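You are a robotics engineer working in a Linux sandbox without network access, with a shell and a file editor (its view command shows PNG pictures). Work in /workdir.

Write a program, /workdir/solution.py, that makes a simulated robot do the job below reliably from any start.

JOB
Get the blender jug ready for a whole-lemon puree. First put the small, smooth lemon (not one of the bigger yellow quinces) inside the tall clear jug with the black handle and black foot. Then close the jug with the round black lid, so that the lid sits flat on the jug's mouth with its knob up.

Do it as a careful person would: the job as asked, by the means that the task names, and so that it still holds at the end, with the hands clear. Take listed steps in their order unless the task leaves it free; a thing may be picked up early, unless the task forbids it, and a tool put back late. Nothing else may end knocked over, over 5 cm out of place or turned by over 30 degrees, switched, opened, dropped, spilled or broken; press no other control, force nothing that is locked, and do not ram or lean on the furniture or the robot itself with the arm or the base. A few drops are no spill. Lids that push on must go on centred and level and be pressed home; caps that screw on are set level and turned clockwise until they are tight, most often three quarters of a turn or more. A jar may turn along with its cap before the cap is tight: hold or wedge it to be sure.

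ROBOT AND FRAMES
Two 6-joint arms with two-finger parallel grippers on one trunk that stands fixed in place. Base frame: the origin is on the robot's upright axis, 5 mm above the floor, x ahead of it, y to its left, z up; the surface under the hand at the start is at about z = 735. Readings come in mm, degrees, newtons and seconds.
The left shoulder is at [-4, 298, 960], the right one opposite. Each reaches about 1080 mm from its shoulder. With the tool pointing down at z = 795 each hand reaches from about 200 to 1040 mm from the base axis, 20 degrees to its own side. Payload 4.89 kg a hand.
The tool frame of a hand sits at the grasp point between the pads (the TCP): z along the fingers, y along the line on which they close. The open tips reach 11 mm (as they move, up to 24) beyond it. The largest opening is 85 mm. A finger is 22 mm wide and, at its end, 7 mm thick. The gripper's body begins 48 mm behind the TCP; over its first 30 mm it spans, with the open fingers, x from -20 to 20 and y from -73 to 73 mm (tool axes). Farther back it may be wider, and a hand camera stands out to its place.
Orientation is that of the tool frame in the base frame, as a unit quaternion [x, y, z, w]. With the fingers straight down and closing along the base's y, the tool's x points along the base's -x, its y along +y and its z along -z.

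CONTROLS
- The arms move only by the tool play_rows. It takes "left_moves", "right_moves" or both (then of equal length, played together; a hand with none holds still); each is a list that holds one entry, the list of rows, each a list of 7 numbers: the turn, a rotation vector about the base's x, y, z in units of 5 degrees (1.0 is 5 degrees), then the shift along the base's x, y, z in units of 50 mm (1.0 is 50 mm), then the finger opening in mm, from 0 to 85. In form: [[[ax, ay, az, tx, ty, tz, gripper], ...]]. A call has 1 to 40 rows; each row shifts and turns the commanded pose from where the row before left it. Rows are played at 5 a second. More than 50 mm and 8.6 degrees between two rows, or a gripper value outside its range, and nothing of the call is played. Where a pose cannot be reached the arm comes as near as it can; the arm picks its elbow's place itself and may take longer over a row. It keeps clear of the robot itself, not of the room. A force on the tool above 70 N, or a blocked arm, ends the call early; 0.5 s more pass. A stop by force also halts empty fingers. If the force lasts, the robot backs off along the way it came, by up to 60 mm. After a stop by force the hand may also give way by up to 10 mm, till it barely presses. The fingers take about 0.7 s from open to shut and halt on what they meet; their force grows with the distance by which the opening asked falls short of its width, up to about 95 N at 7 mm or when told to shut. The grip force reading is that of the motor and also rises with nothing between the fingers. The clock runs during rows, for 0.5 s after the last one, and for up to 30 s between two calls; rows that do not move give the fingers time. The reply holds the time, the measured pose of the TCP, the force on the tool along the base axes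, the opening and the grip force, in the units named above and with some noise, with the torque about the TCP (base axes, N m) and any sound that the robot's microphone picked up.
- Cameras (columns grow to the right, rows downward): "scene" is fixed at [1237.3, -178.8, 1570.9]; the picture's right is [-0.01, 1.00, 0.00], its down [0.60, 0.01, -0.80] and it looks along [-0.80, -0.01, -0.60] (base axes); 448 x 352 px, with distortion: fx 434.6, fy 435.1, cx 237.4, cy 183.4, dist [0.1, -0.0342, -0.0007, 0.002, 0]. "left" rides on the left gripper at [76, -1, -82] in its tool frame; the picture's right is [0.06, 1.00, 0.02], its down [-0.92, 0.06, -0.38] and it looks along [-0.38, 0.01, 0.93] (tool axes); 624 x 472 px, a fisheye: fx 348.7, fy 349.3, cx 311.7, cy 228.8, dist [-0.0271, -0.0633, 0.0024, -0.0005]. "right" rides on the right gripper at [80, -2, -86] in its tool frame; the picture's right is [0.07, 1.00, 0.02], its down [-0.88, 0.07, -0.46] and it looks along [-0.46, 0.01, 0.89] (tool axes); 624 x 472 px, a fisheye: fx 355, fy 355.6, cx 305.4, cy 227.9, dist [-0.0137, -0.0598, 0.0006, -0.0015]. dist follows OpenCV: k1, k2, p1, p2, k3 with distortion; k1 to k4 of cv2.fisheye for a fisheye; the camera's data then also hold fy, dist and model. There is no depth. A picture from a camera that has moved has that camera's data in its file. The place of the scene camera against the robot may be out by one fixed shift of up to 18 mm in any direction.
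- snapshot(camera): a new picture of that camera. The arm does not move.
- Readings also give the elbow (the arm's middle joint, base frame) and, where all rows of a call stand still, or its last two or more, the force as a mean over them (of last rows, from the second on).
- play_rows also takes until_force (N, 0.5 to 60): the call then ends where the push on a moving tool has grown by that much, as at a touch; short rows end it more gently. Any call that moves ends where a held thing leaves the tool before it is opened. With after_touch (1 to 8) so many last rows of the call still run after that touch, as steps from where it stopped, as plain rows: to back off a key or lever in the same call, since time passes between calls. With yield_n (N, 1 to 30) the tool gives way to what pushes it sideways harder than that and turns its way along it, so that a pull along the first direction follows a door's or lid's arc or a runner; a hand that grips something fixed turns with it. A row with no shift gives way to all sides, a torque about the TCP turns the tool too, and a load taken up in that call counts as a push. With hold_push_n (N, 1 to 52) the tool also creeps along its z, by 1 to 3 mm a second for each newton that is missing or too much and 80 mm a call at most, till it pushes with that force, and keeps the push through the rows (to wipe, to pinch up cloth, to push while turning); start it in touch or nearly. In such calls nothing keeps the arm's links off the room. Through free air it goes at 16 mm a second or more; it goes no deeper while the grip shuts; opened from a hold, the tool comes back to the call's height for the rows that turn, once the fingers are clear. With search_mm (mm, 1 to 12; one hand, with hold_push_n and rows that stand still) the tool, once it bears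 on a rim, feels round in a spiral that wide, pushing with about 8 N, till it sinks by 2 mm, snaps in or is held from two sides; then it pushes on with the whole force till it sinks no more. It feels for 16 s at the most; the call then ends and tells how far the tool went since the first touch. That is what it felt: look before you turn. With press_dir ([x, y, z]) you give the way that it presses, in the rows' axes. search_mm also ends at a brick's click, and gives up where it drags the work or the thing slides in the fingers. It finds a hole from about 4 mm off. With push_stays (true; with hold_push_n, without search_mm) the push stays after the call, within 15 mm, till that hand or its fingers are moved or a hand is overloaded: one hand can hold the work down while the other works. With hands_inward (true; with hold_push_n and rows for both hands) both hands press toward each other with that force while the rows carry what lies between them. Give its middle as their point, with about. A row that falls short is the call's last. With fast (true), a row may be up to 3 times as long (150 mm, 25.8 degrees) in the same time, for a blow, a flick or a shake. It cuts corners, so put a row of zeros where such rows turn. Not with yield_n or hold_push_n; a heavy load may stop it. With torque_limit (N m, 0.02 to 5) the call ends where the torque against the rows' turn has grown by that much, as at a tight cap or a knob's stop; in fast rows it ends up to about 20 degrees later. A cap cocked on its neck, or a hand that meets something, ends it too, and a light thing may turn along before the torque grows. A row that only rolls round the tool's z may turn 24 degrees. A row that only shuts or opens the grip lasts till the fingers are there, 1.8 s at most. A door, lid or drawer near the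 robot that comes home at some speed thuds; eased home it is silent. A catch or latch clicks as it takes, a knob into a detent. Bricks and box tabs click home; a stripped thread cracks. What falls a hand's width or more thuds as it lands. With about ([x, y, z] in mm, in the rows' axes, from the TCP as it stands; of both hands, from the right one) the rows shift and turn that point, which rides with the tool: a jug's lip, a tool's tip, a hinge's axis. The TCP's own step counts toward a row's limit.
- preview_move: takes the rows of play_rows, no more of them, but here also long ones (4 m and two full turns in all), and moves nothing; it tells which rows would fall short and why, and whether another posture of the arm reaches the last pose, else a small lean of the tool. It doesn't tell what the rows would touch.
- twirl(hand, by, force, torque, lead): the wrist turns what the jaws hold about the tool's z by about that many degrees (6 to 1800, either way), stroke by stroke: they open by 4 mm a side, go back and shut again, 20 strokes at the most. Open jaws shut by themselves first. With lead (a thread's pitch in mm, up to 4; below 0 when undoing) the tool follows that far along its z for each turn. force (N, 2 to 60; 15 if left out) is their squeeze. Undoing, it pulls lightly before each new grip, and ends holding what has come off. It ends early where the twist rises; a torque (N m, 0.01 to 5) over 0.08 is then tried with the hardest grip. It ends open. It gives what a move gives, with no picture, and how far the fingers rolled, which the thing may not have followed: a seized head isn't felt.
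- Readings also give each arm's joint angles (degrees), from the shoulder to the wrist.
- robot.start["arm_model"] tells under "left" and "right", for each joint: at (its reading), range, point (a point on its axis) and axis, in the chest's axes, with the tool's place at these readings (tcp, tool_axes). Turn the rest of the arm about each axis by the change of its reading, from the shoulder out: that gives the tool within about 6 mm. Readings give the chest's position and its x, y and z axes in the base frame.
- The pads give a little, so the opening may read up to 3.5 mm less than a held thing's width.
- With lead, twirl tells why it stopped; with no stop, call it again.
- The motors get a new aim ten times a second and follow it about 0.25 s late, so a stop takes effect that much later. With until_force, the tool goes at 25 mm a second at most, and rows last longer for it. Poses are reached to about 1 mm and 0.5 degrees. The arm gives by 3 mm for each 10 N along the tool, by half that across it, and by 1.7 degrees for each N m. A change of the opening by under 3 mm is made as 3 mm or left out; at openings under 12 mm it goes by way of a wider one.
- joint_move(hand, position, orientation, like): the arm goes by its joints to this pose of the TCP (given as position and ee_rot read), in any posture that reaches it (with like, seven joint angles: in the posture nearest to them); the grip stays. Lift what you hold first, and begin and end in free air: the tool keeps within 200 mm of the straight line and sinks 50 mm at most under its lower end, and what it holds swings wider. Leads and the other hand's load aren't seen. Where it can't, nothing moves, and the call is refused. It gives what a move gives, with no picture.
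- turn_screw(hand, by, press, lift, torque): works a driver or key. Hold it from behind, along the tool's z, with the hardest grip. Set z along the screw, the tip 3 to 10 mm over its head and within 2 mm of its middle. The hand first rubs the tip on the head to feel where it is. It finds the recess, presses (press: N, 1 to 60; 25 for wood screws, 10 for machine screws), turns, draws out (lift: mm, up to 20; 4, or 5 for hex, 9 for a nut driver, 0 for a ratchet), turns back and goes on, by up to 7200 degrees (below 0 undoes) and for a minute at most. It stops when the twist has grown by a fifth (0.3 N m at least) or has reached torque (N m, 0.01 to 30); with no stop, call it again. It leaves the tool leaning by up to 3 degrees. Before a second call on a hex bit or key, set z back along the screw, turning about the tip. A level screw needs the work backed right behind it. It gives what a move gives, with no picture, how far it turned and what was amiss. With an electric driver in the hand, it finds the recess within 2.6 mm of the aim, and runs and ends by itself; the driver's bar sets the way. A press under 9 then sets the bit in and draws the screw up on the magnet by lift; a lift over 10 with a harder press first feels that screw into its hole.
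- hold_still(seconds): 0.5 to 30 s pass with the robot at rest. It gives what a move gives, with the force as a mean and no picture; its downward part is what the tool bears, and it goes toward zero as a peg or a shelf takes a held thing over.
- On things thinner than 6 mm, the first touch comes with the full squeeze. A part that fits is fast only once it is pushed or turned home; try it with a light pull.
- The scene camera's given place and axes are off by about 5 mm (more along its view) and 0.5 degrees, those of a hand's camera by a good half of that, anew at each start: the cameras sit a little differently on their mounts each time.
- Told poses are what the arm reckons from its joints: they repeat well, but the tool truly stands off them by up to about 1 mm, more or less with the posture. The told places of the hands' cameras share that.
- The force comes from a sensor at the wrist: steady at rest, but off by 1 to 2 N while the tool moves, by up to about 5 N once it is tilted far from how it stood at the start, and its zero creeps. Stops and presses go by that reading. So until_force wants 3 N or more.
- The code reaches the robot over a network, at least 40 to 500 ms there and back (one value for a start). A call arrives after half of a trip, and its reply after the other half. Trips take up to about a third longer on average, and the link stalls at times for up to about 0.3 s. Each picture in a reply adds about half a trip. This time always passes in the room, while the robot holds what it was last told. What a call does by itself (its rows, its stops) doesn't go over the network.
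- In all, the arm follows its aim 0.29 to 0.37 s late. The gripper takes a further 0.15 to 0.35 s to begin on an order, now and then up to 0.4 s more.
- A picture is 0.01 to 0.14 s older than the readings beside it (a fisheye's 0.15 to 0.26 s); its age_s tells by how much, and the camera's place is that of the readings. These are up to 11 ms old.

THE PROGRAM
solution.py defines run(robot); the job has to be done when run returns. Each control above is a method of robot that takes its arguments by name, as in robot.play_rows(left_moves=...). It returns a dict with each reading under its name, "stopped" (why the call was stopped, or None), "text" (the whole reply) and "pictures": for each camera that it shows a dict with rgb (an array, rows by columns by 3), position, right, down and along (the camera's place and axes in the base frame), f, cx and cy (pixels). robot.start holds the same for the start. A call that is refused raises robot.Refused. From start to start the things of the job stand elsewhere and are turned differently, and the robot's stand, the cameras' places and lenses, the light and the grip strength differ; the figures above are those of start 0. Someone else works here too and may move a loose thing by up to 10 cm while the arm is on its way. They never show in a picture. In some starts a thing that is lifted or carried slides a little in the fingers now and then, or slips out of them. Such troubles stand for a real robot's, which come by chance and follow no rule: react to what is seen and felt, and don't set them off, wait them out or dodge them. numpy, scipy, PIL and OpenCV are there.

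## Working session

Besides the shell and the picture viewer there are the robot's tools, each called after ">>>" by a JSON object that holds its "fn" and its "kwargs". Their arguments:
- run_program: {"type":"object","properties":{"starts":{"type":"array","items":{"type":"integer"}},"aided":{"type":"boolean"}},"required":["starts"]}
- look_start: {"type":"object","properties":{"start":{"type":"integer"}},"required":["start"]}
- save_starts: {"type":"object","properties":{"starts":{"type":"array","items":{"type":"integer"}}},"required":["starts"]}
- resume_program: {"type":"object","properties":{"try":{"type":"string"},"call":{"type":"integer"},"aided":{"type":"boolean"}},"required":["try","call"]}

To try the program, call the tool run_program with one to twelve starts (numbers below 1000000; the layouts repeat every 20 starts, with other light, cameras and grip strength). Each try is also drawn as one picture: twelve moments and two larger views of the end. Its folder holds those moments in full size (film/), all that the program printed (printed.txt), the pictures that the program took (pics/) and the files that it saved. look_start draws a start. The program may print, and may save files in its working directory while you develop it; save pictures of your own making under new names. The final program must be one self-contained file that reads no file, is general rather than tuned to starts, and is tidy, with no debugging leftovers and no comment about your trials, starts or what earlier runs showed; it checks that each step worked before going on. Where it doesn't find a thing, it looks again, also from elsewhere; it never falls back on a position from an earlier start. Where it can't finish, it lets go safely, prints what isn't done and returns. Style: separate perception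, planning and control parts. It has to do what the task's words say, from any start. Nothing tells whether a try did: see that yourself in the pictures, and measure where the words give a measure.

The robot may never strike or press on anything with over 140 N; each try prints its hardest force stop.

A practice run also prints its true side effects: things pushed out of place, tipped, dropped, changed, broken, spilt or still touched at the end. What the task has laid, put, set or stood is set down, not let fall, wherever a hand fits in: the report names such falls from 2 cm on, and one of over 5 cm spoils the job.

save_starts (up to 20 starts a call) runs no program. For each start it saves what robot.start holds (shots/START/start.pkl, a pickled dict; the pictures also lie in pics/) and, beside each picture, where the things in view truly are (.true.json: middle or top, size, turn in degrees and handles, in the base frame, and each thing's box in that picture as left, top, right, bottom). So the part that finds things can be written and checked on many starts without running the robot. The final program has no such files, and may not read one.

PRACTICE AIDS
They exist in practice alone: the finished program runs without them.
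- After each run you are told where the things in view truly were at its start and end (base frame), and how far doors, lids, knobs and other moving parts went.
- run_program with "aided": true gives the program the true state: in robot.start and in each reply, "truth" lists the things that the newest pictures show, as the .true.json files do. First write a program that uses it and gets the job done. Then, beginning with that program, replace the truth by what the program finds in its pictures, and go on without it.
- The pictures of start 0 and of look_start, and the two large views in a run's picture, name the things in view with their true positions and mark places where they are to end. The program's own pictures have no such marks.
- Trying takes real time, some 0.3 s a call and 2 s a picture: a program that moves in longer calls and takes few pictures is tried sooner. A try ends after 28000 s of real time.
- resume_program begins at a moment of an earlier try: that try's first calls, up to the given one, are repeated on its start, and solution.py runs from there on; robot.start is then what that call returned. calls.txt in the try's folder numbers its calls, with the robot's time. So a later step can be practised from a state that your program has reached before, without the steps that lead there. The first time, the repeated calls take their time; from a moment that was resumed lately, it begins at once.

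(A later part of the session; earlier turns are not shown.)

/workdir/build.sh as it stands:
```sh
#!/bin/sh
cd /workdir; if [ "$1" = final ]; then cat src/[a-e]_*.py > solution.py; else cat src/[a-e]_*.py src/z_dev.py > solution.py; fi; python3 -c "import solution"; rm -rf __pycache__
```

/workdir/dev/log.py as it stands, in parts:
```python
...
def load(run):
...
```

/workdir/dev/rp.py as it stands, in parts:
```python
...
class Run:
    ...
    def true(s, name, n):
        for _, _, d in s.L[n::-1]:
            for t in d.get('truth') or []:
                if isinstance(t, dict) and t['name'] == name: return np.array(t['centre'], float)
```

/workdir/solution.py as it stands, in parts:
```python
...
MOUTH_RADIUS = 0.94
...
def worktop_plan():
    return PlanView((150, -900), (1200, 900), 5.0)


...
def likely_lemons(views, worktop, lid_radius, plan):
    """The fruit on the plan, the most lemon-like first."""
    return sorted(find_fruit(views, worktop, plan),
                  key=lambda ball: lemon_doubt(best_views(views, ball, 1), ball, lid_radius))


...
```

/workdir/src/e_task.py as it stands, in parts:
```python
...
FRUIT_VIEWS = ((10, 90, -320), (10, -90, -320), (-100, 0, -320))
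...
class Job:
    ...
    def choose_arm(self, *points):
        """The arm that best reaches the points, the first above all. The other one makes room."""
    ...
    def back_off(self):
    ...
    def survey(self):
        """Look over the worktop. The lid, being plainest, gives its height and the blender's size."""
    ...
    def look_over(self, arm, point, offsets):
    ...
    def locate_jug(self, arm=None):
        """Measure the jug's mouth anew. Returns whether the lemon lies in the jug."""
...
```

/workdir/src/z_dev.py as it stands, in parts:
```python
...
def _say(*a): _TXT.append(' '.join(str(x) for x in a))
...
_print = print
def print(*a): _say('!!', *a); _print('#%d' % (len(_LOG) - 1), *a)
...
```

```bash
cd /workdir && cat src/e_task.py src/z_dev.py
```

```text
# ----------------------------------------------------------------------------
# The job
# ----------------------------------------------------------------------------

ATTEMPTS = 10
# Where each hand looks from (ahead, and to its own side); one set after the other.
SURVEY_STATIONS = (((340, 200), (620, 260)),
                   ((420, 520), (660, 400), (580, 170), (300, 230)))
# Where the tool stands, in its own axes, from a thing that it measures.
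MOUTH_VIEWS = ((-38, -35, -140), (-38, 35, -140))
FRUIT_VIEWS = ((10, 90, -320), (10, -90, -320), (-100, 0, -320))
LID_VIEWS = ((20, -60, -310), (20, 60, -310))
SEATED_LID_VIEWS = ((0, -45, -120), (0, 45, -120))


class Job:
    def __init__(self, robot):
        readings = dict(robot.start)
        self.arms = {hand: Arm(robot, readings, hand) for hand in HANDS}
        self.survey_height = max(arm.pose.position[2] for arm in self.arms.values())
        self.safe_height = self.survey_height
        self.first_shots = {hand: Shot(robot.start["pictures"][hand], arm.pose, arm.opening)
                            for hand, arm in self.arms.items()}
        self.surveys = 0
        self.views = []
        self.worktop = self.mouth = self.lemon = self.lid = None
        self.lid_rest = self.lid_in_tool = None

    def persist(self, step):
        """Try a step until it has worked, with a new look round after each trouble."""
        for attempt in range(ATTEMPTS):
            try:
                if attempt or not self.views:
                    self.back_off()
                    self.survey()
                step()
                return True
            except Trouble as trouble:
                print(f"Trouble: {trouble}.")
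        return False

    def finish(self):
        """Set down whatever is still held, and leave the hands open and high up."""
        for _ in range(3):
            try:
                self.back_off()
                if self.laden_arm():
                    self.set_down(self.laden_arm())
                for arm in self.arms.values():
                    self.park(arm)
                return
            except Trouble as trouble:
                print(f"Trouble: {trouble}.")

    # Getting about

    def other(self, arm):
        return self.arms[OTHER[arm.hand]]

    def laden_arm(self):
        return next((arm for arm in self.arms.values() if arm.load), None)

    def choose_arm(self, *points):
        """The arm that best reaches the points, the first above all. The other one makes room."""
        def drawback(arm):
            return ([pose_down_on(arm.chain, point) is None for point in points],
                    level_distance(arm.chain.shoulder, points[0]))
        arm = min(self.arms.values(), key=drawback)
        self.park(self.other(arm))
        return arm

    def travel(self, arm, pose):
        arm.move(*route(arm.chain, arm.pose, pose, self.safe_height))

    def park(self, arm):
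        """Go to the arm's own side. A load stays over the worktop."""
        ahead = max(self.mouth.centre[0], 500.0) if arm.load else 380.0
        pose = raised(arm.chain, Pose(np.array([ahead, 480.0 * SIDE[arm.hand], 0.0]), tool_rotation()),
                      self.safe_height + 30)
        if arm.short_of(pose) > 10:
            self.travel(arm, pose)

    def back_off(self):
        for arm in self.arms.values():
            arm.withdraw()
        for arm in self.arms.values():
            if arm.load or SIDE[arm.hand] * arm.pose.position[1] < 80:
                self.park(arm)
            if not arm.load and arm.grip < FULL_OPENING:
                arm.set_grip(FULL_OPENING)

    def set_down(self, arm):
        if not arm.chain.reaches(arm.load.rest):
            arm = self.hand_over(arm)
        self.park(self.other(arm))
        self.travel(arm, arm.load.rest.offset([0, 0, -APPROACH]))
        arm.feel_toward(arm.load.rest.offset([0, 0, 8]), 4)
        arm.release(arm.load.release)
        arm.withdraw()

    # Looking

    def survey(self):
        """Look over the worktop. The lid, being plainest, gives its height and the blender's size."""
        self.views = []
        for arm in (arm for arm in self.arms.values() if not arm.load):
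            shots = []
            for ahead, aside in SURVEY_STATIONS[self.surveys % len(SURVEY_STATIONS)]:
                station = Pose(np.array([ahead, SIDE[arm.hand] * aside, 0.0]), tool_rotation())
                self.travel(arm, raised(arm.chain, station, self.survey_height))
                shots.append(arm.shoot())
            if arm.hand in self.first_shots:
                shots.append(self.first_shots.pop(arm.hand))
                arm.mount = mount_error(shots)
            self.views += [shot.view(arm.mount) for shot in shots]
        self.surveys += 1
        if self.laden_arm():
            return
        lid = find_lid(self.views, self.survey_height - np.arange(640, 300, -20))
        self.lid = require(lid or self.lid, "the lid is not in sight")
        if self.worktop is None:
            self.worktop = lid.centre[2] - LID_EDGE_HEIGHT * lid.radius
            self.safe_height = self.worktop + 355

    def look_over(self, arm, point, offsets):
        views = []
        for pose in require(poses_over(arm.chain, point, offsets), "a thing is too far off to look at"):
            self.travel(arm, pose)
            views.append(arm.look())
            if arm.load:
                self.hide_lemon(arm, views[-1])
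        return views

    def measure_mouth(self, arm, guess):
        """The jug's mouth near the guess, seen from right above, and these views; else None."""
        for _ in range(3):
            views = self.look_over(arm, guess.centre, MOUTH_VIEWS)
            near = track_mouth(views, guess, self.worktop)
            if level_distance(near.centre, guess.centre) < 20:
                mouth = measure_disc(views, near, GLASS_EDGE, 25.0)
                return (mouth, views) if is_mouth(views, mouth, self.worktop, self.lid.radius) else None
            if near.support < 0.35:
                break
            guess = near
        return None

    def locate_jug(self, arm=None):
        """Measure the jug's mouth anew. Returns whether the lemon lies in the jug."""
        height = self.worktop + JUG_HEIGHT * self.lid.radius
        guesses = [Disc(at_height(foot, height), MOUTH_RADIUS * self.lid.radius)
                   for foot, _ in find_jug_feet(self.views, self.worktop, self.lid.radius, worktop_plan())]
        for guess in ([self.mouth] if self.mouth else []) + guesses:
            found = self.measure_mouth(arm or self.choose_arm(guess.centre), guess)
            if found:
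                self.mouth, views = found
                return holds_lemon(views, self.mouth, self.worktop, self.lid.radius)
        raise Trouble("the jug is not in sight")

    def locate_lemon(self):
        """Find the lemon. Returns the arm that is to take it, and that arm's views of it."""
        radius = LEMON_RADIUS * self.mouth.radius / MOUTH_RADIUS
        guesses = likely_lemons(self.views, self.worktop, radius, worktop_plan())[:3]
        for _ in range(5):
            guess = require(guesses, "the lemon is not in sight").pop(0)
            arm = self.choose_arm(guess.centre, self.mouth.centre)
            views = self.look_over(arm, guess.centre, FRUIT_VIEWS)
            for near in likely_lemons(views, self.worktop, radius, local_plan(guess.centre, 170.0))[:1]:
                self.lemon = measure_ball(views, near)
                if level_distance(near.centre, guess.centre) > 50:
                    guesses.insert(0, near)
                elif lemon_doubt(views, self.lemon, self.worktop, radius) < 1:
                    return arm, views
        raise Trouble("the lemon is not in sight")

    def measure_lid(self, arm):
        for _ in range(3):
            guess = Disc(self.lid.centre, self.lid.radius)
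            views = self.look_over(arm, guess.centre, SEATED_LID_VIEWS if self.covers_mouth(guess) else LID_VIEWS)
            near = track_disc(views[-1], guess, LID_EDGE, 130.0)
            lid = fit_outline(measure_disc(views, near, LID_EDGE, 25.0), views, LID_EDGE,
                              [10, 10, 10, 3, 0.15, 0.15], (8.0, 4.0, 2.0))
            require(is_lid(views, lid), "the lid is no longer where it was")
            self.lid = lid
            if level_distance(lid.centre, guess.centre) < 35:
                return
        raise Trouble("the lid keeps moving")

    def covers_mouth(self, lid):
        return np.linalg.norm(lid.centre - self.mouth.centre) < lid.radius

    def lemon_in_hand(self, arm, view):
        """The lemon as it sits between the fingers, or None."""
        seen = track_ball(view, Ball(arm.pose.to_base(LEMON_IN_TOOL), self.lemon.radius), 18.0)
        return seen if seen.support > 0.45 and inside_values(view, seen, "yellow").mean() > 0.4 else None

    def hide_lemon(self, arm, view):
        held = require(self.lemon_in_hand(arm, view), "the lemon is not to be seen in the fingers")
        view.hide(held.outline(view.position)[0])

    # The lemon

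    def fill_jug(self):
        if self.locate_jug():
            return
        arm = self.laden_arm() or self.take_lemon()
        if not pose_down_on(arm.chain, self.mouth.centre):
            arm = self.hand_over(arm)
        self.park(self.other(arm))
        self.lower_lemon(arm)
        require(self.locate_jug(arm), "the lemon is not in the jug")

    def take_lemon(self):
        arm, views = self.locate_lemon()
        lemon = self.lemon
        obstacles = np.vstack([clutter_points(views + best_views(self.views, lemon, 3), lemon, self.worktop),
                               jug_points(self.mouth, self.worktop)])
        grasp = require(plan_lemon_grasp(arm.chain, lemon, obstacles, self.worktop), "the lemon is out of reach")
        arm.set_grip(lemon_opening(lemon))
        self.travel(arm, grasp.offset([0, 0, -APPROACH]))
        seen = track_ball(arm.look(), lemon, 20.0)
        require(seen.support > 0.45 and np.linalg.norm(seen.centre - lemon.centre) < 10, "the lemon has moved")
        grasp = grasp.shifted(seen.centre - lemon.centre)
        arm.feel_toward(grasp, 6)
        require(arm.short_of(grasp) < 8, "something is in the fingers' way")
        require(self.lemon_in_hand(arm, arm.look()), "the lemon is not between the fingers")
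        arm.squeeze(2 * lemon.radius, 22)
        if not arm.grips():
            arm.release(lemon_opening(lemon))
            raise Trouble("the fingers missed the lemon")
        arm.load = Load(arm.pose, lemon_opening(lemon))
        before = arm.look()
        arm.move(arm.pose.offset([0, 0, -30]), step=6.0)
        if leaves_came_along(before, arm.look()):
            arm.feel_toward(arm.load.rest, 4)
            arm.release(arm.load.release)
            raise Trouble("a twig was caught with the lemon")
        arm.withdraw()
        return arm

    def hand_over(self, giver):
        """Pass the lemon to the other hand, which is returned."""
        taker, load = self.other(giver), giver.load
        offered, taking = handover_poses(giver.hand, self.safe_height + 20)
        self.park(taker)
        self.travel(giver, offered)
        held = require(self.lemon_in_hand(giver, giver.look()), "the lemon is not to be seen in the fingers")
        taking = Pose(held.centre, taking.rotation).offset(-LEMON_IN_TOOL)
        taker.set_grip(lemon_opening(held))
        self.travel(taker, taking.offset([0, 0, -APPROACH]))
        taker.feel_toward(taking, 6)
        require(taker.short_of(taking) < 8, "the other hand did not get round the lemon")
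        taker.squeeze(2 * held.radius, 22)
        if not taker.grips():
            taker.release(load.release)
            raise Trouble("the other hand missed the lemon")
        giver.release(load.release)
        taker.load, taker.way_out = load, None
        giver.way_out = giver.pose.offset([0, 0, -APPROACH])
        giver.withdraw()
        return taker

    def hover_over_jug(self, arm, height):
        """Hold the lemon over the mouth, following the jug if it has moved. Returns the pose at the rim."""
        for _ in range(3):
            at_rim = require(pose_down_on(arm.chain, self.mouth.centre), "the jug is out of reach")
            self.travel(arm, at_rim.shifted(height * UP))
            view = arm.look()
            self.hide_lemon(arm, view)
            seen = track_mouth([view], self.mouth, self.worktop)
            require(is_mouth([view], seen, self.worktop, self.lid.radius), "the jug is no longer under the hand")
            self.mouth = seen
            if level_distance(seen.centre, at_rim.position) < 6:
                return Pose(seen.centre, at_rim.rotation)
        raise Trouble("the jug keeps moving")

    def lower_lemon(self, arm):
        """Take the lemon as deep into the mouth as the hand fits, and let go there."""
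        self.hover_over_jug(arm, HOVER)
        at_rim = self.hover_over_jug(arm, 60.0)
        opening = arm.opening + 10
        if arm.feel_toward(at_rim.shifted(-entry_depth(self.mouth, opening, at_rim.lean) * UP), 4):
            require(arm.pose.position[2] < self.mouth.centre[2], "the lemon met something over the jug's mouth")
            arm.move(arm.pose.shifted(10 * UP))
        arm.release(opening)
        if self.lemon_in_hand(arm, arm.look()):
            arm.move(at_rim.shifted(10 * UP), step=8.0)
            arm.set_grip(FULL_OPENING)
        arm.withdraw()

    # The lid

    def close_jug(self):
        arm = self.laden_arm() or self.choose_arm(self.lid.centre, self.mouth.centre)
        watcher, reference = self.other(arm), None
        if not arm.load:
            self.measure_lid(arm)
            if sits_flat(self.lid, self.mouth):
                return
            if not self.covers_mouth(self.lid):
                reference = self.sight_jug(arm, watcher)
            self.take_lid(arm)
        if reference is None:
            self.park(arm)
            reference = self.sight_jug(watcher, watcher)
        self.seat_lid(arm, reference)
        self.measure_lid(arm)
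        require(sits_flat(self.lid, self.mouth), "the lid does not sit flat")

    def sight_jug(self, arm, watcher):
        """Measure the open mouth. As the lid will hide it, the watcher's view of the jug is returned."""
        require(self.locate_jug(arm), "the lemon is not in the jug")
        self.travel(watcher, pose_aside(watcher.chain, watcher.hand, [self.mouth.centre, self.lid.centre],
                                        self.safe_height))
        return watcher.look()

    def take_lid(self, arm):
        """Feel for the lid's face beside the knob, so that the pads cover the whole knob, and grip it."""
        lid = self.lid
        lean = require(pose_down_on(arm.chain, self.mouth.centre), "the jug is out of reach").lean
        grasp = require(plan_lid_grasp(arm.chain, lid, lean, jug_points(self.mouth, self.worktop), self.worktop),
                        "the lid is out of reach")
        arm.set_grip(knob_opening(lid))
        self.travel(arm, grasp.shifted(50 * lid.normal))
        self.lid = track_disc(arm.look(), lid, LID_EDGE, 20.0)
        require(self.lid.support > 0.5 and level_distance(self.lid.centre, lid.centre) < 12, "the lid has moved")
        grasp = grasp.shifted(self.lid.centre - lid.centre)
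        arm.move(grasp.shifted(35 * lid.normal))
        touched = arm.feel_toward(grasp.shifted(-12 * lid.normal), 4)
        require(touched and arm.short_of(grasp) < 12, "the finger tips did not come down beside the knob")
        arm.move(arm.pose.shifted(5 * lid.normal))
        if not self.covers_mouth(lid):
            self.lid_rest = arm.pose
        arm.set_grip(0)
        if abs(arm.opening - KNOB_WIDTH * lid.radius) > 12:
            arm.release(knob_opening(lid))
            raise Trouble("the fingers missed the knob")
        arm.load = Load(self.lid_rest, knob_opening(lid))
        self.lid_in_tool = self.lid.moved(arm.pose.inverse())
        arm.withdraw()

    def seating_pose(self, arm):
        """See how the lid sits in the fingers now. Returns the tool's pose that would seat it."""
        view = arm.look()
        held = fit_tilted_lid([view], self.lid_in_tool.moved(arm.pose))
        require(is_lid([view], held), "the lid is not to be seen in the fingers")
        self.lid_in_tool = held.moved(arm.pose.inverse())
        centred = Pose(seated_lid(self.mouth, self.lid).centre, levelling(held) * arm.pose.rotation)
        return centred.offset(-self.lid_in_tool.centre)

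    def seat_lid(self, arm, reference):
        rotation = tool_rotation(homeward(arm.chain, self.mouth.centre), arm.load.rest.lean)
        self.travel(arm, Pose(self.mouth.centre + 90 * UP, rotation))
        self.lid = seated_lid(self.mouth, self.lid)
        arm.move(self.seating_pose(arm).shifted(28 * UP), step=12.0)
        foot = at_height(self.mouth.centre, self.worktop + FOOT_HEIGHT * self.lid.radius)
        require(looks_unchanged(reference, self.other(arm).look(), foot, self.mouth.radius), "the jug has moved")
        seat = self.seating_pose(arm)
        arm.move(seat.shifted(22 * UP), step=5.0)
        require(arm.feel_toward(seat.shifted(-8 * UP), 5), "the lid met no jug")
        if arm.short_of(seat) > 5:
            arm.press_down(20, search_mm=8)
        else:
            arm.press_down(20)
        require(arm.pose.position[2] < seat.position[2] + 6, "the lid did not go into the mouth")
        arm.release(arm.load.release)
        arm.withdraw()


def run(robot):
    job = Job(robot)
    filled = job.persist(job.fill_jug)
    closed = filled and job.persist(job.close_jug)
    job.finish()
    if closed:
        print("Done: the lemon is in the jug and the lid sits flat on its mouth.")
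    elif filled:
        print("Not done: the lemon is in the jug, but the lid is not seated.")
    else:
        print("Not done: the lemon is not in the jug, and the jug is not closed.")


# ---- development wrapper (never part of the final file)
import pickle as _pk, traceback as _tb, time as _time
np.set_printoptions(precision=1, suppress=True)
_LOG = []; _TRUTH = {}; _TXT = []
def _say(*a): _TXT.append(' '.join(str(x) for x in a))
class _Rec:
    def __init__(s, robot):
        s.r = robot; s.start = robot.start; s.Refused = robot.Refused; s.note('start', {}, robot.start)
    def note(s, name, kw, rep):
        for t in rep.get('truth') or []:
            if isinstance(t, dict) and 'centre' in t:
                o = _TRUTH.get(t['name'])
                if t['name'] in ('lid', 'jar lid', 'bottle cap', 'screw cap', 'wooden spoon', 'quince') and o and np.linalg.norm(np.subtract(o['centre'], t['centre'])) > 70: o = None
                if o and (np.linalg.norm(np.subtract(o['centre'], t['centre'])) > 2.5) and (t['name'] not in ('lemon', 'blender lid') or not any(a.load for a in _JOB[0].arms.values())):
                    _say('     ~moved', t['name'], np.subtract(t['centre'], o['centre']), t.get('tilt'))
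                _TRUTH[t['name']] = t
        d = {k: v for k, v in rep.items() if k != 'pictures'}
        d['pictures'] = {c: {k: v for k, v in p.items() if k != 'rgb'} for c, p in (rep.get('pictures') or {}).items()}
        _LOG.append((name, kw, d))
        if name == 'play_rows':
            h = 'left' if 'left_moves' in kw else 'right'
            _say('  #%d' % (len(_LOG) - 1), h[0], np.array(rep[h + '_position']), 'F', rep[h + '_contact_force'], 'o %.0f' % kw[h + '_moves'][0][0][6], rep[h + '_opening'], rep[h + '_finger_force'], {k: v for k, v in kw.items() if 'moves' not in k} or '', rep['stopped'] or '', rep.get('heard') or '')
        elif name == 'snapshot': _say('  #%d' % (len(_LOG) - 1), 'snap', kw['camera'])
    def __getattr__(s, name):
        def call(**kw):
            rep = getattr(s.r, name)(**kw); s.note(name, kw, rep); return rep
        return call
def _true(name):
    t = _TRUTH.get(name)
    if not t: return None
    p = np.array(t['centre'], float)
    if name == 'blender jug':
        a = np.radians(t['yaw']); p -= (t['size'][0] - t['size'][1] * 1.025) / 2 * np.array([np.cos(a), np.sin(a), 0]); p[2] = t['foot_top_z'][1]
    return p
def _show(x):
    if isinstance(x, (Disc, Ball)):
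        ts = [(n, _true(n)) for n in (('lemon',) if isinstance(x, Ball) else ('blender jug', 'blender lid')) if _true(n) is not None]
        e = min(((np.linalg.norm(x.centre - p), n[-3:], x.centre - p) for n, p in ts), default=None, key=lambda q: q[0])
        return '<%s r%.1f s%.2f%s%s>' % (x.centre, x.radius, x.support, ' t%.1f' % x.tilt if isinstance(x, Disc) else '', ' err %s %s' % e[1:] if e and e[0] < 150 else '')
    if isinstance(x, Pose):
        a, _, z = x.rotation.as_matrix().T
        return '<%s cam %.0f from %.0f lean %.0f>' % (x.position, azimuth_of(a), azimuth_of(-z), np.degrees(np.arccos(-z[2])))
    if isinstance(x, (list, tuple)): return '[' + ', '.join(_show(y) for y in x[:4]) + ']'
    if isinstance(x, (float, np.floating)): return '%.2f' % x
    return str(x)
def _wrap(name):
    f = globals()[name]
    def g(*a, **k):
        _DEPTH[0] += 1
        try: r = f(*a, **k)
        finally: _DEPTH[0] -= 1
        if not _DEPTH[0]: _say(name, _show(r))
        return r
    globals()[name] = g
_DEPTH = [0]; _JOB = []
for _n in 'mount_error find_lid find_jug_feet measure_disc track_mouth track_disc is_mouth holds_lemon likely_lemons measure_ball lemon_doubt plan_lemon_grasp track_ball leaves_came_along fit_outline fit_tilted_lid plan_lid_grasp looks_unchanged sits_flat entry_depth free_spots measure_lid measure_mouth'.split():
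    if _n in globals(): _wrap(_n)
_init = Job.__init__
def _new_init(s, robot): _JOB[:] = [s]; _init(s, robot)
Job.__init__ = _new_init
_print = print
def print(*a): _say('!!', *a); _print('#%d' % (len(_LOG) - 1), *a)
_run = run
def run(robot):
    _LOG.clear(); _TRUTH.clear(); _TXT.clear(); t0 = _time.process_time()
    try: _run(_Rec(robot))
    except Exception: _say(_tb.format_exc()); _print('CRASH', _tb.format_exc()[-300:])
    finally:
        if not getattr(robot, 'replay', False) is True:
            _pk.dump(_LOG, open('log.pkl', 'wb')); open('trace.txt', 'w').write('\n'.join(_TXT) + '\n')
        _print('cpu %.0f' % (_time.process_time() - t0))
```

```bash
cd /workdir && ls dev runs; cat dev/rp.py dev/t4.py dev/log.py dev/tr.sh dev/data.py; nproc; free -g; df -h /workdir
```

```text
dev:
base.py
cam.py
crop.py
data.py
e1.py
e2.py
e3.py
e4.py
e5.py
e6.py
e7.py
e8.py
kin.py
log.py
mont.py
rp.py
t1.py
t2.py
t3.py
t4.py
tr.sh

runs:
002_start0
003_start0
004_start0
004_start13
006_start1
006_start11
006_start13
006_start15
006_start18
006_start19
006_start2
006_start3
006_start4
006_start8
007_start18
007_start19
007_start2
008_start20
008_start21
008_start22
009_start13
009_start21
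010_start21
010_start22
011_start22
012_start21
012_start23
012_start24
012_start25
013_start21
013_start23
from t1 import *
import log as lg
class Run:
    def __init__(s, run):
        s.name = run; s.L = lg.load(run); s.n = int(run.split('start')[1]); s.T = truth(s.n); s.R = s.T['lr'] + 1.2; s.z0 = s.T['z0']
        s.snaps = [i for i, l in enumerate(s.L) if l[0] == 'snapshot']; s.trace = open(f'/workdir/runs/{run}/trace.txt').read().split('\n')
        m = [np.array(l.split('[')[1].split(']')[0].split(), float) for l in s.trace if l.startswith('mount_error')]
        s.mount = dict(zip(HANDS, m)); s.start = s.L[0][2]
    def view(s, n, cam=None):
        c, p = lg.pic(s.L, n, cam); st = next(d for _, _, d in s.L[n::-1] if c + '_position' in d)
        tool = Pose(np.array(st[c + '_position']), Rotation.from_quat(st[c + '_ee_rot']))
        v = Shot(p, tool, st[c + '_opening']).view(s.mount[c]); v.tool = tool; v.hand = c; v.opening = st[c + '_opening']; return v
    def at(s, word):
        """trace call numbers just before lines that start with word"""
        out, n = [], 0
        for l in s.trace:
            if l.startswith('  #'): n = int(l.split()[0][1:])
            elif l.startswith(word): out.append(n)
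        return out
    def before(s, n, k): return [s.view(i) for i in [j for j in s.snaps if j <= n][-k:]]
    def survey(s): return [s.view(0, h) for h in HANDS] + [s.view(i) for i in s.snaps if i <= s.at('find_lid')[0]]
    def true(s, name, n):
        for _, _, d in s.L[n::-1]:
            for t in d.get('truth') or []:
                if isinstance(t, dict) and t['name'] == name: return np.array(t['centre'], float)
from t2 import *
from rp import Run
def rep(name,S,T,z0):
    R=LEMON_RADIUS*(T['jr']+1.3)/MOUTH_RADIUS; F=likely_lemons(S,z0,R,worktop_plan())
    def d(b): return lemon_doubt(best_views(S,b,1),b,z0,R)
    me=[b for b in F if level_distance(b.centre,T['lemon'])<20]
    print(name,' | '.join('%s%d,%d d%.2f'%('*' if any(b is m for m in me) else '',*b.centre[:2],d(b)) for b in F[:4]),' || ',['r%.2f gap%.0f s%.2f'%(b.radius/R,b.centre[2]-b.radius-z0,b.support)+' b%.2f y%.2f c%.2f l%.2f'%skin(best_views(S,b,1)[0],b) for b in me])
if len(sys.argv)==1:
    for s in S6:
        T=truth(s); run=f'006_start{s}'; rep(s,svc(run,'survey',calib(s,run)),T,T['z0']+np.random.uniform(-6,6))
for run in sys.argv[1:] or '008_start20 008_start21 008_start22 013_start23 012_start25'.split():
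    r=Run(run); rep(run,r.survey(),r.T,r.z0-4)
import pickle,glob,cv2,numpy as np
def load(run):
    L=pickle.load(open(f'/workdir/runs/{run}/log.pkl','rb'))
    fs=[f for f in sorted(glob.glob(f'/workdir/runs/{run}/pics/*.png')) if '/000_' not in f]; i=0
    for name,kw,d in L:
        for c,p in d['pictures'].items():
            if name=='start': p['file']=f'/workdir/runs/{run}/pics/000_{c}.png'
            elif i<len(fs):
                assert fs[i].endswith(c+'.png'); p['file']=fs[i]; i+=1
    return L
def pic(L,n,cam=None):
    d=L[n][2]; c=cam or list(d['pictures'])[0]; p=dict(d['pictures'][c]); p['rgb']=cv2.imread(p['file'])[...,::-1].copy(); return c,p
if __name__=='__main__':
    import sys,os
    out,cols=sys.argv[1],int(sys.argv[2]); ims=[]; sc=float(os.environ.get('SC',0.7))
    if os.path.exists(out): os.remove(out)
    for a in sys.argv[3:]:
        run,ns=a.split(':'); L=load(run)
        for n in ns.split(','):
            im=cv2.resize(pic(L,int(n))[1]['rgb'][...,::-1],(int(624*sc),int(472*sc)),interpolation=cv2.INTER_AREA); cv2.putText(im,f'{run}:{n}',(3,12),0,.45,(0,255,255),1); ims.append(im)
    while len(ims)%cols: ims.append(np.zeros_like(ims[0]))
    cv2.imwrite(out,np.vstack([np.hstack(ims[i:i+cols]) for i in range(0,len(ims),cols)]),[1,92])
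#!/bin/sh
# tr.sh run from to
awk -v a=$2 -v b=$3 '/^  #/{n=substr($1,2)+0} n>=a&&n<=b' /workdir/runs/$1/trace.txt | grep -v -E "~moved (lid|jar lid|bottle cap|screw cap) " | cut -c1-${4:-170}
import pickle,glob,json,numpy as np
def truth(n):
    d={}
    for c in ('scene','left','right'):
        for t in json.load(open(f'/workdir/shots/{n%20}/pics/000_{c}.true.json'))['things']: d[t['name']]=t
    J=d['blender jug']; a=np.radians(J['yaw'])
    p=np.array(J['centre'])-(J['size'][0]-J['size'][1]*1.025)/2*np.array([np.cos(a),np.sin(a),0]); p[2]=J['foot_top_z'][1]
    return dict(jug=p,jr=J['size'][1]/2,z0=J['foot_top_z'][0],lid=np.array(d['blender lid']['centre']),lr=d['blender lid']['size'][1]/2,lemon=np.array(d['lemon']['centre']),r=d['lemon']['size'][0]/2,s=J['size'][2]/220)
def snaps(run,tag):
    return [(f.split('_')[-2],pickle.load(open(f,'rb'))) for f in sorted(glob.glob(f'/workdir/runs/{run}/snap*_{tag}.pkl'))]
def start(n): return pickle.load(open(f'/workdir/shots/{n}/start.pkl','rb'))
S6=[1,2,3,4,8,11,13,15,18,19]
2
               total        used        free      shared  buff/cache   available
Mem:               3           0           3           0           0           3
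Swap:              0           0           0
Filesystem      Size  Used Avail Use% Mounted on
/dev/vda        252G  2.5G   79G   3% /
```

```bash
cd /workdir && sed -i 's/holds_lemon(views, self.mouth, self.worktop, self.lid.radius)/holds_lemon(views, self.mouth, self.worktop)/' src/e_task.py && ./build.sh && python3 - <<'E'
import json,numpy as np
for n in range(20):
    d=[]
    for c in ('scene','left','right'):
        for t in json.load(open(f'/workdir/shots/{n}/pics/000_{c}.true.json'))['things']:
            if 'centre' in t and not any(t['name']==o['name'] and np.allclose(t['centre'],o['centre'],atol=2) for o in d): d.append(t)
    J=[t for t in d if t['name']=='blender jug'][0]; s=J['size'][1]/2
    print(n,'jr',s,'z0',J['foot_top_z'][0],' '.join('%s(%d,%d|%s)'%(t['name'][:9],*t['centre'][:2],','.join('%.2f'%(x/2/s) for x in t['size'])) for t in d if 'lemon' in t['name'] or 'quince' in t['name']))
print(sorted({t['name'] for t in d}))
E
sed -n 1,30p dev/t1.py; sed -n 1,20p dev/t2.py
```

```text
0 jr 73.0 z0 735.0 lemon(665,-492|0.45,0.47,0.44)
1 jr 71.0 z0 727.0 lemon(983,-331|0.44,0.46,0.44)
2 jr 73.0 z0 753.0 lemon(723,-491|0.45,0.47,0.44)
3 jr 64.0 z0 713.0 lemon(681,-338|0.45,0.46,0.44) lemon bal(453,-259|0.37,0.46,0.59)
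4 jr 73.0 z0 824.0 lemon(790,-366|0.45,0.47,0.44)
5 jr 72.5 z0 735.0 lemon(781,-448|0.44,0.46,0.43)
6 jr 70.0 z0 774.0 lemon(684,-425|0.44,0.46,0.44) lemon bal(437,-330|0.36,0.46,0.60)
7 jr 66.0 z0 678.0 lemon(680,-399|0.45,0.46,0.44) lemon bal(443,-321|0.36,0.46,0.60)
8 jr 64.5 z0 711.0 lemon(795,-258|0.44,0.47,0.43) lemon bal(557,-205|0.36,0.47,0.60)
9 jr 70.0 z0 797.0 lemon(755,-425|0.44,0.46,0.44) lemon bal(501,-352|0.36,0.46,0.59)
10 jr 64.0 z0 721.0 lemon(745,-431|0.45,0.47,0.44) lemon bal(516,-352|0.37,0.47,0.59)
11 jr 66.0 z0 679.0 lemon(691,-438|0.45,0.46,0.44) leafy qui(727,-474|0.79,0.73,0.68) lemon bal(460,-347|0.36,0.46,0.59)
12 jr 64.5 z0 675.0 lemon(699,-419|0.45,0.47,0.44)
13 jr 63.0 z0 732.0 lemon(796,-267|0.44,0.47,0.44)
14 jr 64.0 z0 746.0 lemon(702,-344|0.45,0.46,0.44) lemon bal(467,-288|0.37,0.46,0.59)
15 jr 70.0 z0 697.0 lemon(762,-461|0.44,0.46,0.44)
16 jr 70.0 z0 822.0 lemon(782,-417|0.44,0.46,0.44)
17 jr 65.0 z0 771.0 lemon(741,-408|0.45,0.46,0.44) lemon bal(508,-330|0.37,0.46,0.60)
18 jr 72.0 z0 740.0 lemon(759,-480|0.44,0.47,0.44)
19 jr 63.5 z0 670.0 lemon(718,-277|0.44,0.46,0.44)
['blender jug', 'blender lid', 'evening primrose flower', 'funnel', 'lemon', 'lid', 'lid safety pin', 'measuring jug', 'olive oil bottle', 'pestle', 'pink rose', 'screw cap', 'stock bottle', 'tea strainer', 'teacup']
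import sys,time,glob; sys.path.insert(0,'/workdir/dev')
from data import *
exec(''.join(open(f).read() for f in sorted(glob.glob('/workdir/src/[a-e]_*.py'))))
np.set_printoptions(precision=1,suppress=True)
from t1 import *
def toolof(st,h): return Pose(np.array(st[h+'_position']),Rotation.from_quat(st[h+'_ee_rot']))
def calib(s,run):
    st=start(s); E={}
    for h in HANDS:
        S=[Shot(st['pictures'][h],toolof(st,h),st[h+'_opening'])]+[Shot(d['pic'],toolof(d['state'],h),d['state'][h+'_opening']) for hh,d in snaps(run,'survey') if hh==h]
        E[h]=mount_error(S)
    return E
def svc(run,tag,E):
    out=[]
    for h,d in snaps(run,tag):
        v=View(d['pic']); t=toolof(d['state'],h); v.position+=t.rotation.apply(E[h]); v.hide_gripper(t,d['state'][h+'_opening']); v.tool=t; v.truth={t['name']:t for t in d['truth']}; out.append(v)
    return out
if __name__=='__main__':
  A=[]
  for s in S6:
    T=truth(s); run=f'006_start{s}'; t=time.time(); E=calib(s,run); t=time.time()-t
    J=svc(run,'jug',E)
    m=fit_outline(Disc(T['jug'],T['jr']+1.3),J,GLASS_EDGE,[10,10,15,5,0,0],(3,2,1.5))
    hub=fit_outline(Disc(T['jug']-[0,0,195*T['s']],30*T['s']),J,Edge('brightness',0.05,.8),[10,10,15,5,0,0],(5,3,2))
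```

View /workdir/start0/pics/000_scene.png

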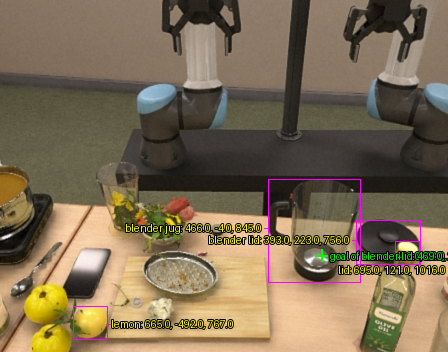

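```bash
cd /workdir && grep -n "holds_lemon" src/e_task.py && cat > dev/e9.py <<'E'


def _run(robot):
    job = Job(robot)
    job.back_off(); job.survey(); job.locate_jug()
    radius = 0.42 * job.mouth.radius / MOUTH_RADIUS
    for guess in likely_lemons(job.views, job.worktop, radius, worktop_plan())[:4]:
        try:
            arm = job.choose_arm(guess.centre, job.mouth.centre)
            job.look_over(arm, guess.centre, FRUIT_VIEWS)
            _say('GUESS', *guess.centre, guess.radius)
        except Trouble as t:
            _say('!!', t)
    _print(' ' * 2500)
E
cat src/[a-e]_*.py src/z_dev.py dev/e9.py > solution.py; python3 -c "import solution"; rm -rf __pycache__
```

```text
156:                return holds_lemon(views, self.mouth, self.worktop)
```

>>> {"fn": "run_program", "kwargs": {"starts": [26,27,28,29,30,31,32,33,34,35,36,37], "aided": true}}

```text
start 26: the program ran to its end; ended at 86 s after 41 calls; force stops 0; side effects: none; picture: runs/014_start26/film.png
truly, at the start (base frame, mm): lemon middle [684.0, -425.0, 805.0], turned -95.0 degrees; blender jug middle [484.0, 92.0, 880.0], turned 156.0 degrees; blender lid middle [466.0, 347.0, 794.0], turned 25.0 degrees; pink rose middle [382.0, -261.0, 848.0], turned -95.0 degrees
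truly, at the end (base frame, mm): lemon middle [684.0, -425.0, 805.0], turned -95.0 degrees; blender jug middle [484.0, 92.0, 880.0], turned 156.0 degrees; blender lid middle [466.0, 347.0, 794.0], turned 25.0 degrees; lid middle [961.0, 573.0, 1071.0], turned -64.0 degrees; open primrose flower middle [363.0, -439.0, 864.0], turned -94.0 degrees; olive oil bottle middle [961.0, 573.0, 926.0], turned -64.0 degrees; mixing beaker middle [359.0, -434.0, 862.0], turned -157.0 degrees; peppermint sprig middle [352.0, -431.0, 850.0], turned -94.0 degrees; lid middle [815.0, 922.0, 872.0], turned -94.0 degrees; quince middle [842.0, 736.0, 809.0], turned -94.0 degrees; wooden spoon middle [373.0, -770.0, 944.0], turned 24.0 degrees; quince middle [897.0, 821.0, 808.0], turned -24.0 degrees; bunch of leaves middle [359.0, -434.0, 803.0], turned -94.0 degrees; red rose middle [361.0, -296.0, 851.0], turned -94.0 degrees; evening primrose flower middle [409.0, -297.0, 844.0], turned -93.0 degrees; teacup middle [795.0, 615.0, 807.0], turned 44.0 degrees
truly, parts that move: lid safety pin slides from 0 (shut) to 5 (open) mm: -0 at the start, -0 to -0 on the way, -0 at the end; spray button slides from 0 (shut) to 6 (open) mm: -0 at the start, -0 to -0 on the way, -0 at the end
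                                                                                                                                                                                                                                                                                                                                                                                                                                                                                                                                                                                                                                                                                                                                                                                                                                                                                                                                                                                                                                                                                                                                                                                                                                                                                                                                                                                                                                                                                                                                                                                                                                                                                                                                                                                                                                                                                                                                                                                                                                                                                                                                                                                                                                                                                                                                                                                                                                                                                                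                                                                                             
cpu 7

start 27: the program ran to its end; ended at 81 s after 41 calls; force stops 0; side effects: none; picture: runs/014_start27/film.png
truly, at the start (base frame, mm): lemon middle [680.0, -399.0, 707.0], turned -92.0 degrees; blender jug middle [464.0, 53.0, 778.0], turned -5.0 degrees; blender lid middle [383.0, 275.0, 697.0], turned -17.0 degrees; lid middle [676.0, 85.0, 939.0], turned -138.0 degrees; olive oil bottle middle [676.0, 85.0, 812.0], turned -138.0 degrees; screw cap middle [740.0, 420.0, 798.0], turned -100.0 degrees; measuring jug middle [675.0, 286.0, 748.0], turned 99.0 degrees; pink rose middle [388.0, -258.0, 747.0], turned -92.0 degrees; mallow flower middle [443.0, -277.0, 733.0], turned -92.0 degrees; evening primrose flower middle [415.0, -291.0, 744.0], turned -90.0 degrees
truly, at the end (base frame, mm): lemon middle [680.0, -399.0, 707.0], turned -92.0 degrees; blender jug middle [464.0, 53.0, 778.0], turned -5.0 degrees; blender lid middle [383.0, 275.0, 697.0], turned -17.0 degrees; open primrose flower middle [378.0, -427.0, 762.0], turned -92.0 degrees; mixing beaker middle [374.0, -423.0, 761.0], turned -154.0 degrees; peppermint sprig middle [367.0, -419.0, 750.0], turned -92.0 degrees; lid middle [748.0, 873.0, 764.0], turned -92.0 degrees; quince middle [829.0, 781.0, 710.0], turned -22.0 degrees; wooden spoon middle [401.0, -738.0, 831.0], turned 26.0 degrees; quince middle [781.0, 699.0, 711.0], turned -92.0 degrees; bunch of leaves middle [374.0, -423.0, 705.0], turned -92.0 degrees; red rose middle [370.0, -292.0, 749.0], turned -92.0 degrees; evening primrose flower middle [415.0, -291.0, 744.0], turned -90.0 degrees;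 honey jar middle [748.0, 873.0, 723.0], turned -92.0 degrees; white yarrow sprig middle [386.0, -352.0, 722.0], turned -90.0 degrees; wide cooking pot middle [429.0, -714.0, 784.0], turned -92.0 degrees
truly, parts that move: spray button slides from 0 (shut) to 5 (open) mm: -0 at the start, -0 to -0 on the way, -0 at the end
                                                                                                                                                                                                                                                                                                                                                                                                                                                                                                                                                                                                                                                                                                                                                                                                                                                                                                                                                                                                                                                                                                                                                                                                                                                                                                                                                                                                                                                                                                                                                                                                                                                                                                                                                                                                                                                                                                                                                                                                                                                                                                                                                      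                                                                                                                                                                                                                                                                                                                                                                                                                                       
cpu 7

start 28: the program ran to its end; ended at 79 s after 41 calls; force stops 0; side effects: none; picture: runs/014_start28/film.png
truly, at the start (base frame, mm): lemon middle [795.0, -258.0, 739.0], turned -86.0 degrees; blender jug middle [566.0, 184.0, 808.0], turned -16.0 degrees; blender lid middle [516.0, 370.0, 730.0], turned 138.0 degrees; pink rose middle [498.0, -150.0, 779.0], turned -86.0 degrees; red rose middle [484.0, -184.0, 781.0], turned -86.0 degrees; evening primrose flower middle [527.0, -179.0, 776.0], turned -85.0 degrees; short yarrow sprig middle [494.0, -172.0, 745.0], turned -86.0 degrees; mint sprig middle [560.0, -170.0, 749.0], turned -87.0 degrees; pink yarrow sprig middle [487.0, -226.0, 746.0], turned -86.0 degrees; open primrose flower middle [505.0, -314.0, 793.0], turned -86.0 degrees
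truly, at the end (base frame, mm): lemon middle [795.0, -258.0, 739.0], turned -86.0 degrees; blender jug middle [566.0, 184.0, 808.0], turned -16.0 degrees; blender lid middle [516.0, 370.0, 730.0], turned 138.0 degrees; lid middle [876.0, 689.0, 983.0], turned -86.0 degrees; olive oil bottle middle [876.0, 689.0, 851.0], turned -86.0 degrees; lid middle [733.0, 982.0, 801.0], turned -86.0 degrees; wooden spoon middle [558.0, -613.0, 866.0], turned 32.0 degrees; quince middle [783.0, 817.0, 743.0], turned -86.0 degrees; quince middle [821.0, 902.0, 743.0], turned -16.0 degrees; screw cap middle [778.0, 603.0, 833.0], turned -94.0 degrees; honey jar middle [733.0, 982.0, 758.0], turned -86.0 degrees; open primrose flower middle [505.0, -314.0, 793.0], turned -86.0 degrees; wide cooking pot middle [583.0, -587.0, 818.0], turned -86.0 degrees; teacup middle [733.0, 703.0, 741.0], turned 23.0 degrees; mixing beaker middle [501.0, -310.0, 792.0], turned -148.0 degrees; peppermint sprig middle [493.0, -308.0, 781.0], turned -86.0 degrees
truly, parts that move: left heat knob turns from 0 (shut) to 130 (open) degrees: 0 at the start, 0 to 0 on the way, 0 at the end; spray button slides from 0 (shut) to 5 (open) mm: -0 at the start, -0 to -0 on the way, -0 at the end; dial turns from 0 (shut) to 355 (open) degrees: 0 at the start, 0 to 0 on the way, 0 at the end
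                                                                                                                                                                                                                                                                                                                                                                                                                                                                                                                                                                                                                                                                                                                                                                                                                                                                                                                                                                                                                                                                                                                                                                                                                                                                                                                                                                                                                                                                                                                                                                                                                                                                                                                                                                                                                                                                                                                                                                                                                                                                                                                                                                                                                                                                                                                                                                                                                                                                                                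                                                                                             
cpu 7

start 29: the program ran to its end; ended at 92 s after 41 calls; force stops 0; side effects: none; picture: runs/014_start29/film.png
truly, at the start (base frame, mm): lemon middle [755.0, -425.0, 828.0], turned -90.0 degrees; blender jug middle [478.0, 61.0, 903.0], turned 24.0 degrees; blender lid middle [482.0, 315.0, 817.0], turned 12.0 degrees
truly, at the end (base frame, mm): lemon middle [755.0, -425.0, 828.0], turned -90.0 degrees; blender jug middle [478.0, 61.0, 903.0], turned 24.0 degrees; blender lid middle [482.0, 315.0, 817.0], turned 12.0 degrees; lid middle [944.0, 628.0, 1104.0], turned -135.0 degrees; olive oil bottle middle [944.0, 628.0, 954.0], turned -135.0 degrees; open primrose flower middle [437.0, -467.0, 886.0], turned -90.0 degrees; mixing beaker middle [432.0, -463.0, 885.0], turned -152.0 degrees; peppermint sprig middle [425.0, -459.0, 873.0], turned -90.0 degrees; lid middle [769.0, 924.0, 898.0], turned -90.0 degrees; quince middle [812.0, 742.0, 832.0], turned -89.0 degrees; red rose middle [422.0, -325.0, 874.0], turned -89.0 degrees; quince middle [859.0, 831.0, 832.0], turned -20.0 degrees; evening primrose flower middle [470.0, -322.0, 867.0], turned -88.0 degrees; white yarrow sprig middle [442.0, -387.0, 844.0], turned -87.0 degrees; pink rose middle [440.0, -288.0, 872.0], turned -90.0 degrees; pink yarrow sprig middle [423.0, -371.0, 835.0], turned -90.0 degrees
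truly, parts that move: lid safety pin slides from 0 (shut) to 5 (open) mm: -0 at the start, -0 to -0 on the way, -0 at the end; spray button slides from 0 (shut) to 5 (open) mm: -0 at the start, -0 to -0 on the way, -0 at the end
                                                                                                                                                                                                                                                                                                                                                                                                                                                                                                                                                                                                                                                                                                                                                                                                                                                                                                                                                                                                                                                                                                                                                                                                                                                                                                                                                                                                                                                                                                                                                                                                                                                                                                                                                                                                                                                                                                                                                                                                                                                                                                                                                                                                                                                         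                                                                                                                                                                                                                                                                                                                                    
cpu 8

start 30: the program ran to its end; ended at 75 s after 40 calls; force stops 0; side effects: none; picture: runs/014_start30/film.png
truly, at the start (base frame, mm): lemon middle [745.0, -431.0, 749.0], turned -93.0 degrees; blender jug middle [576.0, 24.0, 817.0], turned -161.0 degrees; blender lid middle [491.0, 212.0, 739.0], turned 178.0 degrees; screw cap middle [643.0, 277.0, 852.0], turned 1.0 degrees; pink rose middle [464.0, -290.0, 788.0], turned -93.0 degrees; stock bottle middle [643.0, 277.0, 790.0], turned 1.0 degrees; red rose middle [445.0, -323.0, 791.0], turned -93.0 degrees; evening primrose flower middle [489.0, -323.0, 785.0], turned -91.0 degrees; mallow flower middle [516.0, -310.0, 774.0], turned -92.0 degrees; measuring jug middle [752.0, 238.0, 792.0], turned 118.0 degrees; open primrose flower middle [451.0, -453.0, 802.0], turned -93.0 degrees; wilted primrose flower middle [490.0, -385.0, 769.0], turned -104.0 degrees; short yarrow sprig middle [457.0, -312.0, 754.0], turned -93.0 degrees; mint sprig middle [523.0, -318.0, 758.0], turned -94.0 degrees; pink yarrow sprig middle [444.0, -365.0, 755.0], turned -93.0 degrees; thyme sprig middle [538.0, -349.0, 754.0], turned -93.0 degrees
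truly, at the end (base frame, mm): lemon middle [745.0, -431.0, 749.0], turned -93.0 degrees; blender jug middle [576.0, 24.0, 817.0], turned -161.0 degrees; blender lid middle [491.0, 212.0, 739.0], turned 178.0 degrees; crumpled tissue middle [708.0, -307.0, 750.0]; plastic stopper middle [682.0, -362.0, 737.0], turned -93.0 degrees; loose thyme stalk middle [668.0, -407.0, 734.0], turned -93.0 degrees; quince middle [701.0, -521.0, 752.0], turned -166.0 degrees; evening primrose flower middle [489.0, -323.0, 785.0], turned -91.0 degrees; oval grater middle [609.0, -287.0, 742.0], turned -105.0 degrees; leafy quince middle [780.0, -464.0, 764.0], turned -93.0 degrees; wilted primrose flower middle [490.0, -385.0, 769.0], turned -104.0 degrees; lemon balm sprig middle [516.0, -352.0, 762.0], turned -92.0 degrees; thyme sprig middle [538.0, -349.0, 754.0], turned -93.0 degrees; rosemary sprig middle [505.0, -376.0, 755.0], turned -92.0 degrees; rosebud sprig middle [502.0, -379.0, 763.0], turned -92.0 degrees; open primrose flower middle [451.0, -453.0, 802.0], turned -93.0 degrees
truly, parts that move: lid safety pin slides from 0 (shut) to 5 (open) mm: -0 at the start, -0 to -0 on the way, -0 at the end; spray button slides from 0 (shut) to 5 (open) mm: -0 at the start, -0 to -0 on the way, -0 at the end
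                                                                                                                                                                                                                                                                                                                                                                                                                                                                                                                                                                                                                                                                                                                                                                                                                                                                                                                                                                                                                                                                                                                                                                                                                                                                                                                                                                                                                                                                                                                                                                                                                                                                                                                                                                                                                                                                                                                                                                                                                                                                                                                                                                                                                                                                                                                                                                                                                                                                                                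                                                                                             
cpu 7

start 31: the program ran to its end; ended at 79 s after 41 calls; force stops 0; side effects: none; picture: runs/014_start31/film.png
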